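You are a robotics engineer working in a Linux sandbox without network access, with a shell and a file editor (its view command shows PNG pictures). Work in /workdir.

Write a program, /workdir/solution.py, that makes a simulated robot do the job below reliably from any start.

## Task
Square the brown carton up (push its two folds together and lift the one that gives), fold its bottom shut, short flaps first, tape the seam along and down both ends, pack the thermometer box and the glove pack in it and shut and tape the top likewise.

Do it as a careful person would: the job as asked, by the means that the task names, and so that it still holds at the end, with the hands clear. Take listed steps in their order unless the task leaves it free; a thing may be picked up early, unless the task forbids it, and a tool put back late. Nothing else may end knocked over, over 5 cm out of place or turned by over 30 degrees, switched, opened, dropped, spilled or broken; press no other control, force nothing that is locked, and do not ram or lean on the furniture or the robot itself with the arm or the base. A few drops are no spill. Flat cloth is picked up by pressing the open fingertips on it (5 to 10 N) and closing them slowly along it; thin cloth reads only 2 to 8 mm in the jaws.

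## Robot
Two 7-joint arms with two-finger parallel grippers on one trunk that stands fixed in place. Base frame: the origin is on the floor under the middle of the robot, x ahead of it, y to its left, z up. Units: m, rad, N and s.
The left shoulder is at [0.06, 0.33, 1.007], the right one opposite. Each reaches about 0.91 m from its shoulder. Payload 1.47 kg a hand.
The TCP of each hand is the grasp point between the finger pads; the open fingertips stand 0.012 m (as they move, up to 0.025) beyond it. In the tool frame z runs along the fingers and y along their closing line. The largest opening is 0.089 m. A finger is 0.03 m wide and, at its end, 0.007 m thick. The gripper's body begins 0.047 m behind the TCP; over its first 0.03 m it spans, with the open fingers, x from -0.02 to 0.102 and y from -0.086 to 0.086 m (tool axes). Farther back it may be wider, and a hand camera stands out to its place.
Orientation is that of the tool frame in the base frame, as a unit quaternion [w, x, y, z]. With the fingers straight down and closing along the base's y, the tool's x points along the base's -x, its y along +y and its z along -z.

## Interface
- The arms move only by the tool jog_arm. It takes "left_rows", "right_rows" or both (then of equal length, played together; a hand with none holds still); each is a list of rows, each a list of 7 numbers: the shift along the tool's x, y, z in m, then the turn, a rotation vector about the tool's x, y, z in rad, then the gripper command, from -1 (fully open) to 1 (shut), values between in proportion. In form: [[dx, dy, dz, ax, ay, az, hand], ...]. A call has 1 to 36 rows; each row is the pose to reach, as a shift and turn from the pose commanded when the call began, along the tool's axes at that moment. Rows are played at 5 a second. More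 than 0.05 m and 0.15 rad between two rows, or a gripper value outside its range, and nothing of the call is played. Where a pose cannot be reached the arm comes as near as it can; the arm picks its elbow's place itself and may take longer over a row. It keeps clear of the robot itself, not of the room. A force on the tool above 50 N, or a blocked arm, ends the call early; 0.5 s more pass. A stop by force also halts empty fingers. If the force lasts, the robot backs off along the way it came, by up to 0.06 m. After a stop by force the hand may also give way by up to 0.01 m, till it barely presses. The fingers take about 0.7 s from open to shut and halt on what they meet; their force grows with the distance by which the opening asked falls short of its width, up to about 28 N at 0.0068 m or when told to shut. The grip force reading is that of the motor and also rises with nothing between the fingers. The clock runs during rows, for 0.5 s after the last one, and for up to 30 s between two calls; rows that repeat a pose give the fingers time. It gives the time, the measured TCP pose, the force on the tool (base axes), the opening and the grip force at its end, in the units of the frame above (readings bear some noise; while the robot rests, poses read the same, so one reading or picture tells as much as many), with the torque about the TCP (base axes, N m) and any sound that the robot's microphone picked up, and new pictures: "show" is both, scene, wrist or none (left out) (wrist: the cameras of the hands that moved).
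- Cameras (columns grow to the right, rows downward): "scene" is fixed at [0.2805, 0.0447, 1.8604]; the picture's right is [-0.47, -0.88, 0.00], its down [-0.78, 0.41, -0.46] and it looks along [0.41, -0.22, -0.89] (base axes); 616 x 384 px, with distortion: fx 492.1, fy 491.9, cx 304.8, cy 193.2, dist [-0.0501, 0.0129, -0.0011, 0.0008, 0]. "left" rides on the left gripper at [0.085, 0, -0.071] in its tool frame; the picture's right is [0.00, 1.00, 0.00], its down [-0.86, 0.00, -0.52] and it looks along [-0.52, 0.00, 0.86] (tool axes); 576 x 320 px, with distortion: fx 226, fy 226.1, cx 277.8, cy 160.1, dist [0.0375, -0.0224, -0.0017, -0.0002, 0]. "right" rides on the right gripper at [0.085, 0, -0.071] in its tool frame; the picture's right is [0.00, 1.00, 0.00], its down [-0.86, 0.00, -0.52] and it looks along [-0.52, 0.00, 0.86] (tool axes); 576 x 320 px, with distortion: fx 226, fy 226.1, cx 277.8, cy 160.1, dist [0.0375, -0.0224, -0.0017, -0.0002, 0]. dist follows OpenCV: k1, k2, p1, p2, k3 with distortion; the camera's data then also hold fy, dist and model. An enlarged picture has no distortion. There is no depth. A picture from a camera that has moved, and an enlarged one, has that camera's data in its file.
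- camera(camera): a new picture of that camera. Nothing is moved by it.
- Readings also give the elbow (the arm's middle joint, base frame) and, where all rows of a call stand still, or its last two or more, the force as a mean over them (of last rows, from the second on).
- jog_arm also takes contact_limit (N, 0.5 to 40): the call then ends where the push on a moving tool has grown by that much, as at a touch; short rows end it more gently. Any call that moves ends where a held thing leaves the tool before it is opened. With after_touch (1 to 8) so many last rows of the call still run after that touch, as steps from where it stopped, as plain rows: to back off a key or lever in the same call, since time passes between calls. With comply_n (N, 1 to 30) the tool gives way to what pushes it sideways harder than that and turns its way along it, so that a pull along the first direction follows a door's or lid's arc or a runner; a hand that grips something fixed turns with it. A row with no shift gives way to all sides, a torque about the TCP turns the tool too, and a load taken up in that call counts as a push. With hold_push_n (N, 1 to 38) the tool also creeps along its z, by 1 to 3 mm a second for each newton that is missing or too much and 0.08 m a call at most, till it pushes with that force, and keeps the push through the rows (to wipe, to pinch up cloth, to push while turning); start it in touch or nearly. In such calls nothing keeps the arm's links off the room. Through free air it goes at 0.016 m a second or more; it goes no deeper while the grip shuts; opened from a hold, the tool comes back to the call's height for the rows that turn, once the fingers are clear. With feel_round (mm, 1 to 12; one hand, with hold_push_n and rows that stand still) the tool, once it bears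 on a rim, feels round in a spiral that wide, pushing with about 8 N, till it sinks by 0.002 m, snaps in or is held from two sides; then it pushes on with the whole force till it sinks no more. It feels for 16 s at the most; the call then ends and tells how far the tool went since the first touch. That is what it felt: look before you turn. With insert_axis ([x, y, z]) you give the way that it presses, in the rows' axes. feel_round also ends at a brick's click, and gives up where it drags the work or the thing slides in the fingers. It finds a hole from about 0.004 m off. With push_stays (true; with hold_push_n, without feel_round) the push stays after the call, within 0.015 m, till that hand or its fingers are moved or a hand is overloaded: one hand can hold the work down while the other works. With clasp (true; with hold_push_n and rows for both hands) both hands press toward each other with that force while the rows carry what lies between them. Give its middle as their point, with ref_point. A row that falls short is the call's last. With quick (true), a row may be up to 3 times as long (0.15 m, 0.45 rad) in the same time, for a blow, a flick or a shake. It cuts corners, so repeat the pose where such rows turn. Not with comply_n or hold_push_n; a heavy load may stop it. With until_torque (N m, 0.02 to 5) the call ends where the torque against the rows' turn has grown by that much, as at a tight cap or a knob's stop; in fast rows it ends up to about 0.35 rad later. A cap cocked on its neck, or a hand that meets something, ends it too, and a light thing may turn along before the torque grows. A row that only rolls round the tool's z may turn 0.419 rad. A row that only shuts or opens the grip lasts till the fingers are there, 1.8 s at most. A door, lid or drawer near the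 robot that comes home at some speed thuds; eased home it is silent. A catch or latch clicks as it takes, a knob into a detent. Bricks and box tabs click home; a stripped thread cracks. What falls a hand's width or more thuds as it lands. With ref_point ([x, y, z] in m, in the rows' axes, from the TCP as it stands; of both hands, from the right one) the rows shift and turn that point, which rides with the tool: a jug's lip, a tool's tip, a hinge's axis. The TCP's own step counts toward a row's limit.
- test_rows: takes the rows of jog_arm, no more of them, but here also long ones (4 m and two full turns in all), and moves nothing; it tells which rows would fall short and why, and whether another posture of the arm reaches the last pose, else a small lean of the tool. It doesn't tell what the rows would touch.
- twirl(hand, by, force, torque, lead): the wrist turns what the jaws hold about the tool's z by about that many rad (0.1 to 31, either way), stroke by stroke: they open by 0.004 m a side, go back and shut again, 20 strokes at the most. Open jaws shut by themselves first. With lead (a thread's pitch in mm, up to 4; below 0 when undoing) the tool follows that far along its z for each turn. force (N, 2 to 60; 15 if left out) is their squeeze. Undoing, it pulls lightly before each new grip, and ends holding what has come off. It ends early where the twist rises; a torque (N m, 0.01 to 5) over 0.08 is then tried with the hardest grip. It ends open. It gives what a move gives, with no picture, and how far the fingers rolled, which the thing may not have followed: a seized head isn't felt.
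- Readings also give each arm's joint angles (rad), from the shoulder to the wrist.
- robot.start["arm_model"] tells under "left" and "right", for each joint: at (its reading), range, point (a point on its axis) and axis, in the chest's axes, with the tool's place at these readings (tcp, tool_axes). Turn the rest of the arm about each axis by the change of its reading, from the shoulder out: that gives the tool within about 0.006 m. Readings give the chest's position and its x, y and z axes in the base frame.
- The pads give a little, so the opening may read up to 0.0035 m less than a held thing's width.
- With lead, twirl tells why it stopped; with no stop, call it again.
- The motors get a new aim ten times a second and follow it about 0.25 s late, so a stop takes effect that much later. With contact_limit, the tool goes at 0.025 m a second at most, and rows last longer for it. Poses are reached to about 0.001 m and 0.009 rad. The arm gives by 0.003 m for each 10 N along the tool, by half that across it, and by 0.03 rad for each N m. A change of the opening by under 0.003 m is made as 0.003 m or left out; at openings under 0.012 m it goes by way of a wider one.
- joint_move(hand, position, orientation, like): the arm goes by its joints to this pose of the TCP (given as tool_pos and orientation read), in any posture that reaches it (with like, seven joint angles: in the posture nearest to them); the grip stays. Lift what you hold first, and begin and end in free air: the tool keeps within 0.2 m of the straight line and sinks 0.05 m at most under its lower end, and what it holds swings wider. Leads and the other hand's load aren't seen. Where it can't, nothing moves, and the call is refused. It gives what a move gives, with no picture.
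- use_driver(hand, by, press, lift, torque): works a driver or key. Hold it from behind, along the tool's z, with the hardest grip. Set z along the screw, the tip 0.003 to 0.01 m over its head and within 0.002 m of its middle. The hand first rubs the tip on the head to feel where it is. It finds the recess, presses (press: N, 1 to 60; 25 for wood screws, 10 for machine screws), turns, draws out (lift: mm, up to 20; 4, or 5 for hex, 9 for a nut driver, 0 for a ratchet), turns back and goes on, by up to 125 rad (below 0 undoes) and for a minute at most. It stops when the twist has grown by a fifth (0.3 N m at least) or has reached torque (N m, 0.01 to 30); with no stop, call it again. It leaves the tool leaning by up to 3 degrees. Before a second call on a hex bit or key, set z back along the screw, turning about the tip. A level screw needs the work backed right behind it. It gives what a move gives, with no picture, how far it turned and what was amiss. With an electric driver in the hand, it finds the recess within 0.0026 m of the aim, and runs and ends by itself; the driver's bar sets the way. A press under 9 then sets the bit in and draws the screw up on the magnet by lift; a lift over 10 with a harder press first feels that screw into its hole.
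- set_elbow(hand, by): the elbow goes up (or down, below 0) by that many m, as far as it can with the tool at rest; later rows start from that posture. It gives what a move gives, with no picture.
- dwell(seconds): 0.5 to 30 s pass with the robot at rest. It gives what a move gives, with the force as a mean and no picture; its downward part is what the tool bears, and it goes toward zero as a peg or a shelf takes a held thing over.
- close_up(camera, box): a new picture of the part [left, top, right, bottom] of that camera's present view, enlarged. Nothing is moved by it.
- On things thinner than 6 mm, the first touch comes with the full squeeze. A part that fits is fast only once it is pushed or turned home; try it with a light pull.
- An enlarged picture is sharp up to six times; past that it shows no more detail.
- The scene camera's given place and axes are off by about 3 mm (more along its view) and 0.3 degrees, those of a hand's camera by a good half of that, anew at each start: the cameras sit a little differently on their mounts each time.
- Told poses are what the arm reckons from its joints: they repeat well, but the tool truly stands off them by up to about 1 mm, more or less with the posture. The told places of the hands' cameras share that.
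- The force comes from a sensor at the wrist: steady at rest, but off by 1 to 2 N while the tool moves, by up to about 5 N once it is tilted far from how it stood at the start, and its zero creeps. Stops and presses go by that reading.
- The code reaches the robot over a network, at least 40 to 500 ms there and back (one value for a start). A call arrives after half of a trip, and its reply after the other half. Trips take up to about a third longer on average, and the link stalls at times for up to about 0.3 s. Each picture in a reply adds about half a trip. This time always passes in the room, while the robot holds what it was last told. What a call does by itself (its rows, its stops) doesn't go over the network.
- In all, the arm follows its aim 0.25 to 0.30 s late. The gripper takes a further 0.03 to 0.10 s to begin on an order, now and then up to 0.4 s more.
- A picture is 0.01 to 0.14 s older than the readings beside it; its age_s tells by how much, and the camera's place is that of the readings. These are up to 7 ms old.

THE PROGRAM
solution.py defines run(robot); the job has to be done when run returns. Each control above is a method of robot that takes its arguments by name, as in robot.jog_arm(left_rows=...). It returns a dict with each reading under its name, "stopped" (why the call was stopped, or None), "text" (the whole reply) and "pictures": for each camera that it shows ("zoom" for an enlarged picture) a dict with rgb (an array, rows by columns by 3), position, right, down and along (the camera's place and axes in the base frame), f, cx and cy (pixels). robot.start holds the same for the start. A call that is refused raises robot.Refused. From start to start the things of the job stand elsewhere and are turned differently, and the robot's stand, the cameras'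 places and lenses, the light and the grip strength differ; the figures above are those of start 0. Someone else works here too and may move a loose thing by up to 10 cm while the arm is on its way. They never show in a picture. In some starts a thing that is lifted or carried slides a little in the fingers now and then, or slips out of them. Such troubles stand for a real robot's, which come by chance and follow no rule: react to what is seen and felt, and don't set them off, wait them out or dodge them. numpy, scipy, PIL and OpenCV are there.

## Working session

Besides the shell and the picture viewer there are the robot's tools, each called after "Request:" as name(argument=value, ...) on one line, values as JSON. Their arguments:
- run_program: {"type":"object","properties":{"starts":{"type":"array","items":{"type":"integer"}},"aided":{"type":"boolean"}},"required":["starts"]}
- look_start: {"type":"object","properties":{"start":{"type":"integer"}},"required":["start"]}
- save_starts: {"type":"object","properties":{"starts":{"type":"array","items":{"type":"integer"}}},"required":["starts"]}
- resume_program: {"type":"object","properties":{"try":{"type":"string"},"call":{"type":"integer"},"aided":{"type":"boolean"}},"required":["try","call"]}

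Start 0 reads:
time_s: 0.0
left_tool_pos: [0.4962, 0.6059, 1.0074]
left_orientation: [0.0, 0.0, 1.0, 0.0]
left_wrist_force: [0.0, 0.0, 0.0]
left_torque: [0.0, 0.0, 0.0]
left_grip_width: 0.0887
left_grasp_force: 0.1
left_joint angles: [-0.11, 0.15, -0.489, 1.763, 0.073, 1.248, 2.524]
left_elbow: [0.146, 0.3641, 1.29]
right_tool_pos: [0.3135, -0.2345, 0.9638]
right_orientation: [0.0, 0.0, 1.0, 0.0]
right_wrist_force: [0.0, 0.0, 0.0]
right_torque: [0.0, 0.0, 0.0]
right_grip_width: 0.0887
right_grasp_force: 0.0
right_joint angles: [0.99, -0.829, -0.515, 2.639, -0.387, 1.285, -2.402]
right_elbow: [-0.02, -0.499, 1.2389]
chest position: [0.0, 0.0002, 1.007]
chest axes: [[1.0, -0.0004, 0.0], [0.0004, 1.0, 0.0], [0.0, 0.0, 1.0]]
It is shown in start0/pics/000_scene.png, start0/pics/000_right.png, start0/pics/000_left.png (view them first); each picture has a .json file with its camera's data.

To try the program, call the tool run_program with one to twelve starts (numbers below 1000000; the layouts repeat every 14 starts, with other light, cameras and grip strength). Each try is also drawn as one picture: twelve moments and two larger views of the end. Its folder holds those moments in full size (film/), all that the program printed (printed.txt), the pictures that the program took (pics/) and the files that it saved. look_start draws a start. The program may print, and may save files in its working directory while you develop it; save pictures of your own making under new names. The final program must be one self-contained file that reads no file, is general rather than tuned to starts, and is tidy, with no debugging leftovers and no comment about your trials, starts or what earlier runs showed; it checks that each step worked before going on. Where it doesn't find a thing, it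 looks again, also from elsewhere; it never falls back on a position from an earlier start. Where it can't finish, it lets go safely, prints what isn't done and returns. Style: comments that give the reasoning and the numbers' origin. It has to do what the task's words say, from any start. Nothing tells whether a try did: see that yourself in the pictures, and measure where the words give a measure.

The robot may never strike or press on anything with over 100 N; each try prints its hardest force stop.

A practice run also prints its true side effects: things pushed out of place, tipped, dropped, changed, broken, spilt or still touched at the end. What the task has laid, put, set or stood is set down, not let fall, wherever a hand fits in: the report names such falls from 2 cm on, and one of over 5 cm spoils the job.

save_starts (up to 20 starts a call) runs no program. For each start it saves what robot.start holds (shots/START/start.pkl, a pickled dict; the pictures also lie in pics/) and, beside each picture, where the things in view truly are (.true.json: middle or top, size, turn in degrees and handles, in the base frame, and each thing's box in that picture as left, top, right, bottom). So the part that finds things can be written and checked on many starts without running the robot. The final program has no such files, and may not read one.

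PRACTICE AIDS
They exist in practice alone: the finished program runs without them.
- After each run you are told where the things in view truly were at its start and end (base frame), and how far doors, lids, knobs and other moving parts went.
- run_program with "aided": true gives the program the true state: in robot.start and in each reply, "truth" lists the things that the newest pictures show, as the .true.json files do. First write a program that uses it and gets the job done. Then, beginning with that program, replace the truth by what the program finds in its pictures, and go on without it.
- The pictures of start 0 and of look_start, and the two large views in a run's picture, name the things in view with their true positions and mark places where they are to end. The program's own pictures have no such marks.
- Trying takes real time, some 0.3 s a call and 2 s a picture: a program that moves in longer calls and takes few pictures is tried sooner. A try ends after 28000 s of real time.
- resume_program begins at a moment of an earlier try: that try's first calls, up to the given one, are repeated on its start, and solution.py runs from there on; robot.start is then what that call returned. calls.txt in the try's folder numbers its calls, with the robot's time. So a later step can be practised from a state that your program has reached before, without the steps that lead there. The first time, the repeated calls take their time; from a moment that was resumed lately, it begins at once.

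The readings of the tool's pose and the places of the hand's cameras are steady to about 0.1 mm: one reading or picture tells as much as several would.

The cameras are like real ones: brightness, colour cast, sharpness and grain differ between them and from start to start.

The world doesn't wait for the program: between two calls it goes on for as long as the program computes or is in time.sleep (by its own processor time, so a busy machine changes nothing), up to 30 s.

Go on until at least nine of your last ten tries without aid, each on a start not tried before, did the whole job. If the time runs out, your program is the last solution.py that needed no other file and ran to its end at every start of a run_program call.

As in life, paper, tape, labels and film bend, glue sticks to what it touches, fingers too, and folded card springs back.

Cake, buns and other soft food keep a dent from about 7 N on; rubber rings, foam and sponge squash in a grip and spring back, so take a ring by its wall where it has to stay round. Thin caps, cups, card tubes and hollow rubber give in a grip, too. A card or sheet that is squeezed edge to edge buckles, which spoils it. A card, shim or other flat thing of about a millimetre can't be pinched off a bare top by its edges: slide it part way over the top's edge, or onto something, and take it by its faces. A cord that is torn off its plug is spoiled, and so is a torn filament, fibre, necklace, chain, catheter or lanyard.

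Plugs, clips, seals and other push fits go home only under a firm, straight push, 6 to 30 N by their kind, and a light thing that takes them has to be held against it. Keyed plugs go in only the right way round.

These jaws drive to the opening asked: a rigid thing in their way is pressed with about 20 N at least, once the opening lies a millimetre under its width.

```bash
cd /workdir; ls -laR . | head -60; cat start0/pics/*.json; nproc; free -g
```

```text
.:
total 16
drwxr-xr-x  4 agent agent 4096 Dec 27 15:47 .
drwxr-xr-x 22 root  root  4096 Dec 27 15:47 ..
drwxr-xr-x  2 agent agent 4096 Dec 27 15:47 pics
drwxr-xr-x  3 agent agent 4096 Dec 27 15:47 start0

./pics:
total 8
drwxr-xr-x 2 agent agent 4096 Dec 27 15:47 .
drwxr-xr-x 4 agent agent 4096 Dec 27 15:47 ..

./start0:
total 12
drwxr-xr-x 3 agent agent 4096 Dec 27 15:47 .
drwxr-xr-x 4 agent agent 4096 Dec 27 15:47 ..
drwxr-xr-x 2 agent agent 4096 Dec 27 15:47 pics

./start0/pics:
total 848
drwxr-xr-x 2 agent agent   4096 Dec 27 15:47 .
drwxr-xr-x 3 agent agent   4096 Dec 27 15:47 ..
-rw-r--r-- 1 agent agent    272 Jan  1  1970 000_left.json
-rw-r--r-- 1 agent agent 259334 Jan  1  1970 000_left.png
-rw-r--r-- 1 agent agent    276 Jan  1  1970 000_right.json
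-rw-r--r-- 1 agent agent 267141 Jan  1  1970 000_right.png
-rw-r--r-- 1 agent agent    278 Jan  1  1970 000_scene.json
-rw-r--r-- 1 agent agent 314685 Jan  1  1970 000_scene.png
{"position": [0.4116, 0.6053, 1.0784], "right": [-0.0001, 1.0, 0.0013], "down": [0.856, -0.0006, 0.517], "along": [0.517, 0.0011, -0.856], "f": 226.0, "cx": 277.8, "cy": 160.1, "fy": 226.1, "dist": [0.0375, -0.0224, -0.0017, -0.0002, 0], "model": "radial", "age_s": 0.051}{"position": [0.2289, -0.2341, 1.0345], "right": [-0.0004, 1.0, 0.0008], "down": [0.8561, -0.0001, 0.5169], "along": [0.517, 0.0009, -0.8561], "f": 226.0, "cx": 277.8, "cy": 160.1, "fy": 226.1, "dist": [0.0375, -0.0224, -0.0017, -0.0002, 0], "model": "radial", "age_s": 0.048}{"position": [0.2805, 0.0447, 1.8604], "right": [-0.4671, -0.8842, 0.0], "down": [-0.7835, 0.4139, -0.4636], "along": [0.4099, -0.2165, -0.8861], "f": 492.1, "cx": 304.8, "cy": 193.2, "fy": 491.9, "dist": [-0.0501, 0.0129, -0.0011, 0.0008, 0], "model": "radial", "age_s": 0.051}2
               total        used        free      shared  buff/cache   available
Mem:               3           0           3           0           0           3
Swap:              0           0           0
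```

View /workdir/start0/pics/000_scene.png

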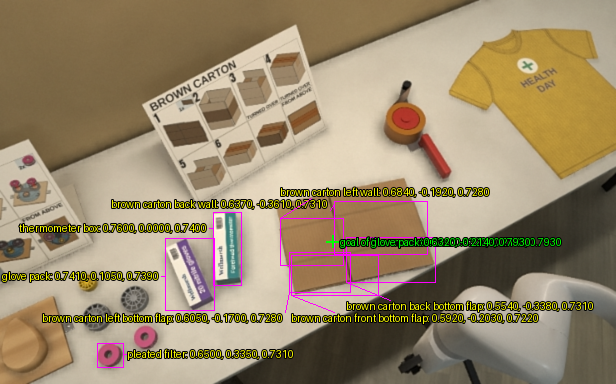

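View /workdir/start0/pics/000_right.png

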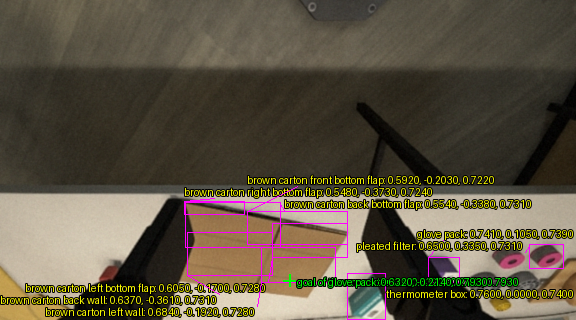

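View /workdir/start0/pics/000_left.png

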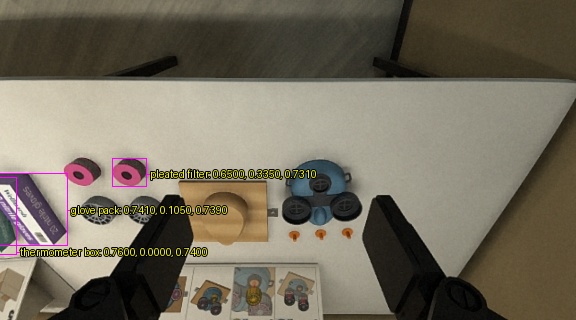

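Request:
save_starts(starts=[0,1,2,3,4,5,6,7,8,9,10,11,12,13])

```text
shots/0: start.pkl, pics/000_scene.true.json, pics/000_right.true.json, pics/000_left.true.json
shots/1: start.pkl, pics/000_scene.true.json, pics/000_right.true.json, pics/000_left.true.json
shots/2: start.pkl, pics/000_scene.true.json, pics/000_right.true.json, pics/000_left.true.json
shots/3: start.pkl, pics/000_scene.true.json, pics/000_right.true.json, pics/000_left.true.json
shots/4: start.pkl, pics/000_scene.true.json, pics/000_right.true.json, pics/000_left.true.json
shots/5: start.pkl, pics/000_scene.true.json, pics/000_right.true.json, pics/000_left.true.json
shots/6: start.pkl, pics/000_scene.true.json, pics/000_right.true.json, pics/000_left.true.json
shots/7: start.pkl, pics/000_scene.true.json, pics/000_right.true.json, pics/000_left.true.json
shots/8: start.pkl, pics/000_scene.true.json, pics/000_right.true.json, pics/000_left.true.json
shots/9: start.pkl, pics/000_scene.true.json, pics/000_right.true.json, pics/000_left.true.json
shots/10: start.pkl, pics/000_scene.true.json, pics/000_right.true.json, pics/000_left.true.json
shots/11: start.pkl, pics/000_scene.true.json, pics/000_right.true.json, pics/000_left.true.json
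shots/12: start.pkl, pics/000_scene.true.json, pics/000_right.true.json, pics/000_left.true.json
shots/13: start.pkl, pics/000_scene.true.json, pics/000_right.true.json, pics/000_left.true.json
```

```bash
cd /workdir; ls shots/0/pics; python3 -c "
import json
for c in ['scene','right','left']:
    d=json.load(open(f'shots/0/pics/000_{c}.true.json'))
    print(c, type(d))
    for x in (d if isinstance(d,list) else d.items()): print(x)
"
python3 -c "
import pickle
d=pickle.load(open('shots/0/start.pkl','rb'))
for k,v in d.items():
    if k=='pictures':
        for c,p in v.items(): print(c,{a:(b if a!='rgb' else b.shape) for a,b in p.items()})
    else: print(k,v)
"; python3 --version; pip list 2>/dev/null
```

```text
000_left.json
000_left.png
000_left.true.json
000_right.json
000_right.png
000_right.true.json
000_scene.json
000_scene.png
000_scene.true.json
scene <class 'dict'>
('time_s', 0.0)
('things', [{'name': 'thermometer box', 'centre': [0.76, 0.0, 0.74], 'size': [0.17, 0.056, 0.04], 'yaw': -21.0, 'tilt': 0, 'foot_top_z': [0.72, 0.76], 'box': [213, 212, 241, 285]}, {'name': 'brown carton inside', 'top': [0.632, -0.214, 0.793], 'size': [0.198, 0.128], 'yaw': -106.0}, {'name': 'glove pack', 'centre': [0.741, 0.105, 0.739], 'size': [0.16, 0.054, 0.038], 'yaw': 0.0, 'tilt': 0, 'foot_top_z': [0.72, 0.758], 'box': [165, 238, 214, 310]}, {'name': 'brown carton back bottom flap', 'centre': [0.554, -0.338, 0.731], 'handles': [[0.519, -0.363, 0.731]], 'moves': 'turns', 'axis': [-0.27, -0.96, 0.0], 'pivot': [0.588, -0.347, 0.731], 'now': 0.0, 'shut_open': [90.0, 0.0], 'box': [346, 237, 435, 282]}, {'name': 'brown carton right bottom flap', 'centre': [0.548, -0.373, 0.724], 'handles': [[0.528, -0.344, 0.723]], 'moves': 'turns', 'axis': [0.27, 0.96, -0.03], 'pivot': [0.583,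 -0.382, 0.724], 'now': -0.0, 'shut_open': [90.0, 0.0]}, {'name': 'brown carton front bottom flap', 'centre': [0.592, -0.203, 0.722], 'handles': [[0.575, -0.163, 0.722]], 'moves': 'turns', 'axis': [0.27, 0.96, 0.0], 'pivot': [0.626, -0.213, 0.722], 'now': 0.0, 'shut_open': [90.0, 0.0], 'box': [291, 255, 378, 295]}, {'name': 'brown carton left bottom flap', 'centre': [0.605, -0.17, 0.728], 'handles': [[0.573, -0.184, 0.729]], 'moves': 'turns', 'axis': [-0.27, -0.96, 0.03], 'pivot': [0.639, -0.18, 0.728], 'now': 0.0, 'shut_open': [90.0, 0.0], 'box': [289, 252, 350, 292]}, {'name': 'pleated filter', 'centre': [0.65, 0.335, 0.731], 'size': [0.048, 0.048, 0.022], 'yaw': 180.0, 'tilt': 0, 'foot_top_z': [0.72, 0.742], 'box': [97, 343, 123, 367]}, {'name': 'brown carton back wall', 'centre': [0.637, -0.361, 0.731], 'moves': 'turns', 'axis': [-0.96, 0.27, 0.0], 'pivot': [0.609, -0.462, 0.729], 'now': 178.0, 'shut_open': [90.0, 0.0], 'box': [334, 201, 427, 254]}, {'name': 'brown carton left wall', 'centre': [0.684, -0.192, 0.728], 'moves': 'turns', 'axis': [-0.96, 0.27, 0.0], 'pivot': [0.666, -0.26, 0.729], 'now': 2.0, 'shut_open': [90.0, 0.0], 'box': [280, 218, 343, 265]}])
right <class 'dict'>
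('time_s', 0.0)
('things', [{'name': 'thermometer box', 'centre': [0.76, 0.0, 0.74], 'size': [0.17, 0.056, 0.04], 'yaw': -21.0, 'tilt': 0, 'foot_top_z': [0.72, 0.76], 'box': [347, 273, 385, 319]}, {'name': 'brown carton inside', 'top': [0.632, -0.214, 0.793], 'size': [0.198, 0.128], 'yaw': -106.0}, {'name': 'glove pack', 'centre': [0.741, 0.105, 0.739], 'size': [0.16, 0.054, 0.038], 'yaw': 0.0, 'tilt': 0, 'foot_top_z': [0.72, 0.758], 'box': [428, 257, 459, 282]}, {'name': 'brown carton back bottom flap', 'centre': [0.554, -0.338, 0.731], 'handles': [[0.519, -0.363, 0.731]], 'moves': 'turns', 'axis': [-0.27, -0.96, 0.0], 'pivot': [0.588, -0.347, 0.731], 'now': 0.0, 'shut_open': [90.0, 0.0], 'box': [185, 202, 280, 247]}, {'name': 'brown carton right bottom flap', 'centre': [0.548, -0.373, 0.724], 'handles': [[0.528, -0.344, 0.723]], 'moves': 'turns', 'axis': [0.27, 0.96, -0.03], 'pivot': [0.583, -0.382, 0.724], 'now': -0.0, 'shut_open': [90.0, 0.0], 'box': [184, 201, 244, 214]}, {'name': 'brown carton front bottom flap', 'centre': [0.592, -0.203, 0.722], 'handles': [[0.575, -0.163, 0.722]], 'moves': 'turns', 'axis': [0.27, 0.96, 0.0], 'pivot': [0.626, -0.213, 0.722], 'now': 0.0, 'shut_open': [90.0, 0.0], 'box': [247, 211, 347, 244]}, {'name': 'brown carton left bottom flap', 'centre': [0.605, -0.17, 0.728], 'handles': [[0.573, -0.184, 0.729]], 'moves': 'turns', 'axis': [-0.27, -0.96, 0.03], 'pivot': [0.639, -0.18, 0.728], 'now': 0.0, 'shut_open': [90.0, 0.0], 'box': [272, 223, 347, 257]}, {'name': 'pleated filter', 'centre': [0.65, 0.335, 0.731], 'size': [0.048, 0.048, 0.022], 'yaw': 180.0, 'tilt': 0, 'foot_top_z': [0.72, 0.742], 'box': [529, 244, 563, 268]}, {'name': 'brown carton back wall', 'centre': [0.637, -0.361, 0.731], 'moves': 'turns', 'axis': [-0.96, 0.27, 0.0],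 'pivot': [0.609, -0.462, 0.729], 'now': 178.0, 'shut_open': [90.0, 0.0], 'box': [187, 232, 272, 275]}, {'name': 'brown carton left wall', 'centre': [0.684, -0.192, 0.728], 'moves': 'turns', 'axis': [-0.96, 0.27, 0.0], 'pivot': [0.666, -0.26, 0.729], 'now': 2.0, 'shut_open': [90.0, 0.0], 'box': [261, 247, 335, 282]}])
left <class 'dict'>
('time_s', 0.0)
('things', [{'name': 'thermometer box', 'centre': [0.76, 0.0, 0.74], 'size': [0.17, 0.056, 0.04], 'yaw': -21.0, 'tilt': 0, 'foot_top_z': [0.72, 0.76], 'box': [-37, 177, 16, 254]}, {'name': 'brown carton inside', 'top': [0.632, -0.214, 0.793], 'size': [0.198, 0.128], 'yaw': -106.0}, {'name': 'glove pack', 'centre': [0.741, 0.105, 0.739], 'size': [0.16, 0.054, 0.038], 'yaw': 0.0, 'tilt': 0, 'foot_top_z': [0.72, 0.758], 'box': [-18, 173, 67, 245]}, {'name': 'brown carton back bottom flap', 'centre': [0.554, -0.338, 0.731], 'handles': [[0.519, -0.363, 0.731]], 'moves': 'turns', 'axis': [-0.27, -0.96, 0.0], 'pivot': [0.588, -0.347, 0.731], 'now': 0.0, 'shut_open': [90.0, 0.0]}, {'name': 'brown carton right bottom flap', 'centre': [0.548, -0.373, 0.724], 'handles': [[0.528, -0.344, 0.723]], 'moves': 'turns', 'axis': [0.27, 0.96, -0.03], 'pivot': [0.583, -0.382, 0.724], 'now': -0.0, 'shut_open': [90.0, 0.0]}, {'name': 'brown carton front bottom flap', 'centre': [0.592, -0.203, 0.722], 'handles': [[0.575, -0.163, 0.722]], 'moves': 'turns', 'axis': [0.27, 0.96, 0.0], 'pivot': [0.626, -0.213, 0.722], 'now': 0.0, 'shut_open': [90.0, 0.0]}, {'name': 'brown carton left bottom flap', 'centre': [0.605, -0.17, 0.728], 'handles': [[0.573, -0.184, 0.729]], 'moves': 'turns', 'axis': [-0.27, -0.96, 0.03], 'pivot': [0.639, -0.18, 0.728], 'now': 0.0, 'shut_open': [90.0, 0.0]}, {'name': 'pleated filter', 'centre': [0.65, 0.335, 0.731], 'size':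 [0.048, 0.048, 0.022], 'yaw': 180.0, 'tilt': 0, 'foot_top_z': [0.72, 0.742], 'box': [112, 158, 146, 186]}, {'name': 'brown carton back wall', 'centre': [0.637, -0.361, 0.731], 'moves': 'turns', 'axis': [-0.96, 0.27, 0.0], 'pivot': [0.609, -0.462, 0.729], 'now': 178.0, 'shut_open': [90.0, 0.0]}, {'name': 'brown carton left wall', 'centre': [0.684, -0.192, 0.728], 'moves': 'turns', 'axis': [-0.96, 0.27, 0.0], 'pivot': [0.666, -0.26, 0.729], 'now': 2.0, 'shut_open': [90.0, 0.0]}])
stopped None
text time_s: 0.0
left_tool_pos: [0.4962, 0.6059, 1.0074]
left_orientation: [0.0, 0.0, 1.0, 0.0]
left_wrist_force: [0.0, 0.0, 0.0]
left_torque: [0.0, 0.0, 0.0]
left_grip_width: 0.0887
left_grasp_force: 0.1
left_joint angles: [-0.11, 0.15, -0.489, 1.763, 0.073, 1.248, 2.524]
left_elbow: [0.146, 0.3641, 1.29]
right_tool_pos: [0.3135, -0.2345, 0.9638]
right_orientation: [0.0, 0.0, 1.0, 0.0]
right_wrist_force: [0.0, 0.0, 0.0]
right_torque: [0.0, 0.0, 0.0]
right_grip_width: 0.0887
right_grasp_force: 0.0
right_joint angles: [0.99, -0.829, -0.515, 2.639, -0.387, 1.285, -2.402]
right_elbow: [-0.02, -0.499, 1.2389]
chest position: [0.0, 0.0002, 1.007]
chest axes: [[1.0, -0.0004, 0.0], [0.0004, 1.0, 0.0], [0.0, 0.0, 1.0]]
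time_s 0.0
left_tool_pos [0.4962, 0.6059, 1.0074]
left_orientation [0.0, 0.0, 1.0, 0.0]
left_wrist_force [0.0, 0.0, 0.0]
left_torque [0.0, 0.0, 0.0]
left_grip_width 0.0887
left_grasp_force 0.1
left_joint angles [-0.11, 0.15, -0.489, 1.763, 0.073, 1.248, 2.524]
left_elbow [0.146, 0.3641, 1.29]
right_tool_pos [0.3135, -0.2345, 0.9638]
right_orientation [0.0, 0.0, 1.0, 0.0]
right_wrist_force [0.0, 0.0, 0.0]
right_torque [0.0, 0.0, 0.0]
right_grip_width 0.0887
right_grasp_force 0.0
right_joint angles [0.99, -0.829, -0.515, 2.639, -0.387, 1.285, -2.402]
right_elbow [-0.02, -0.499, 1.2389]
chest position [0.0, 0.0002, 1.007]
chest axes [[1.0, -0.0004, 0.0], [0.0004, 1.0, 0.0], [0.0, 0.0, 1.0]]
scene {'position': array([0.2805, 0.0447, 1.8604]), 'right': array([-0.4671, -0.8842,  0.    ]), 'down': array([-0.7835,  0.4139, -0.4636]), 'along': array([ 0.4099, -0.2165, -0.8861]), 'f': 492.1, 'cx': 304.8, 'cy': 193.2, 'fy': 491.9, 'dist': array([-0.0501,  0.0129, -0.0011,  0.0008,  0.    ]), 'model': 'radial', 'age_s': 0.051, 'rgb': (384, 616, 3)}
right {'position': array([ 0.2289, -0.2341,  1.0345]), 'right': array([-4.e-04,  1.e+00,  8.e-04]), 'down': array([ 8.561e-01, -1.000e-04,  5.169e-01]), 'along': array([ 0.517 ,  0.0009, -0.8561]), 'f': 226.0, 'cx': 277.8, 'cy': 160.1, 'fy': 226.1, 'dist': array([ 0.0375, -0.0224, -0.0017, -0.0002,  0.    ]), 'model': 'radial', 'age_s': 0.048, 'rgb': (320, 576, 3)}
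left {'position': array([0.4116, 0.6053, 1.0784]), 'right': array([-1.0e-04,  1.0e+00,  1.3e-03]), 'down': array([ 8.56e-01, -6.00e-04,  5.17e-01]), 'along': array([ 0.517 ,  0.0011, -0.856 ]), 'f': 226.0, 'cx': 277.8, 'cy': 160.1, 'fy': 226.1, 'dist': array([ 0.0375, -0.0224, -0.0017, -0.0002,  0.    ]), 'model': 'radial', 'age_s': 0.051, 'rgb': (320, 576, 3)}
arm_model {'left': {'at': [-0.1103, 0.1494, -0.48869, 1.76313, 0.07365, 1.24721, 2.52357], 'range': [[-3.05433, 3.05433], [-2.02458, 2.05949], [-3.05433, 3.05433], [-0.05236, 3.15905], [-3.05433, 3.05433], [-1.65806, 3.10669], [-3.05433, 3.05433]], 'point': [[0.06, 0.33, 0.0], [0.06, 0.33, 0.0], [0.1033, 0.3348, 0.2897], [0.1462, 0.3643, 0.2828], [0.4342, 0.562, 0.2472], [0.4342, 0.562, 0.2472], [0.4961, 0.6061, 0.1502]], 'axis': [[0.0, 0.0, -1.0], [-0.1101, 0.9939, 0.0], [-0.1479, -0.0164, -0.9889], [-0.5586, 0.8265, 0.0699], [-0.7728, -0.5492, 0.318], [-0.5793, 0.8151, 0.0002], [0.0001, -0.0001, 1.0]], 'slides': [False, False, False, False, False, False, False], 'tcp': [0.4961, 0.6061, 0.0004], 'tool_axes': [[-1.0, 0.0001, 0.0001], [0.0001, 1.0, 0.0001], [-0.0001, 0.0001, -1.0]]}, 'right': {'at': [0.98925, -0.82868, -0.51505, 2.63859, -0.38816, 1.28421, -2.40227], 'range': [[-3.05433, 3.05433], [-2.02458, 2.05949], [-3.05433, 3.05433], [-0.05236, 3.15905], [-3.05433, 3.05433], [-1.65806, 3.10669], [-3.05433, 3.05433]], 'point': [[0.06, -0.33, 0.0], [0.06, -0.33, 0.0], [-0.0586, -0.5105, 0.198], [-0.0201, -0.4989, 0.2317], [0.2575, -0.2856, 0.2036], [0.2575, -0.2856, 0.2036], [0.3136, -0.2344, 0.1066]], 'axis': [[0.0, 0.0, 1.0], [-0.8356, 0.5493, 0.0], [-0.4049, -0.616, 0.6758], [-0.5445, 0.7562, 0.363], [0.7089, 0.6462, -0.2828], [-0.6737, 0.739, 0.0], [-0.0001, -0.0001, -1.0]], 'slides': [False, False, False, False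, False, False, False], 'tcp': [0.3136, -0.2344, -0.0432], 'tool_axes': [[-1.0, 0.0001, 0.0001], [0.0001, 1.0, -0.0001], [-0.0001, -0.0001, -1.0]]}}
Python 3.13.15
```

```bash
cd /workdir; mkdir -p tmp; python3 -c "
import cv2, numpy as np
ims=[cv2.imread(f'shots/{i}/pics/000_scene.png') for i in range(14)]
for i,im in enumerate(ims): cv2.putText(im,str(i),(10,30),0,1,(0,0,255),2)
cv2.imwrite('tmp/a.png',np.vstack([np.hstack(ims[0:3]),np.hstack(ims[3:6]),np.hstack(ims[6:9])]))
cv2.imwrite('tmp/b.png',np.vstack([np.hstack(ims[9:12]),np.hstack(ims[12:14]+[ims[0]*0])]))
"; python3 -c "import cv2,scipy,numpy,PIL;print(cv2.__version__,scipy.__version__,numpy.__version__,PIL.__version__)"; python3 -c "import matplotlib"; python3 -c "import mujoco"
```

```text
4.12.0 1.16.1 2.3.5 12.3.0Traceback (most recent call last):
  File "<string>", line 1, in <module>
    import matplotlib
ModuleNotFoundError: No module named 'matplotlib'
```

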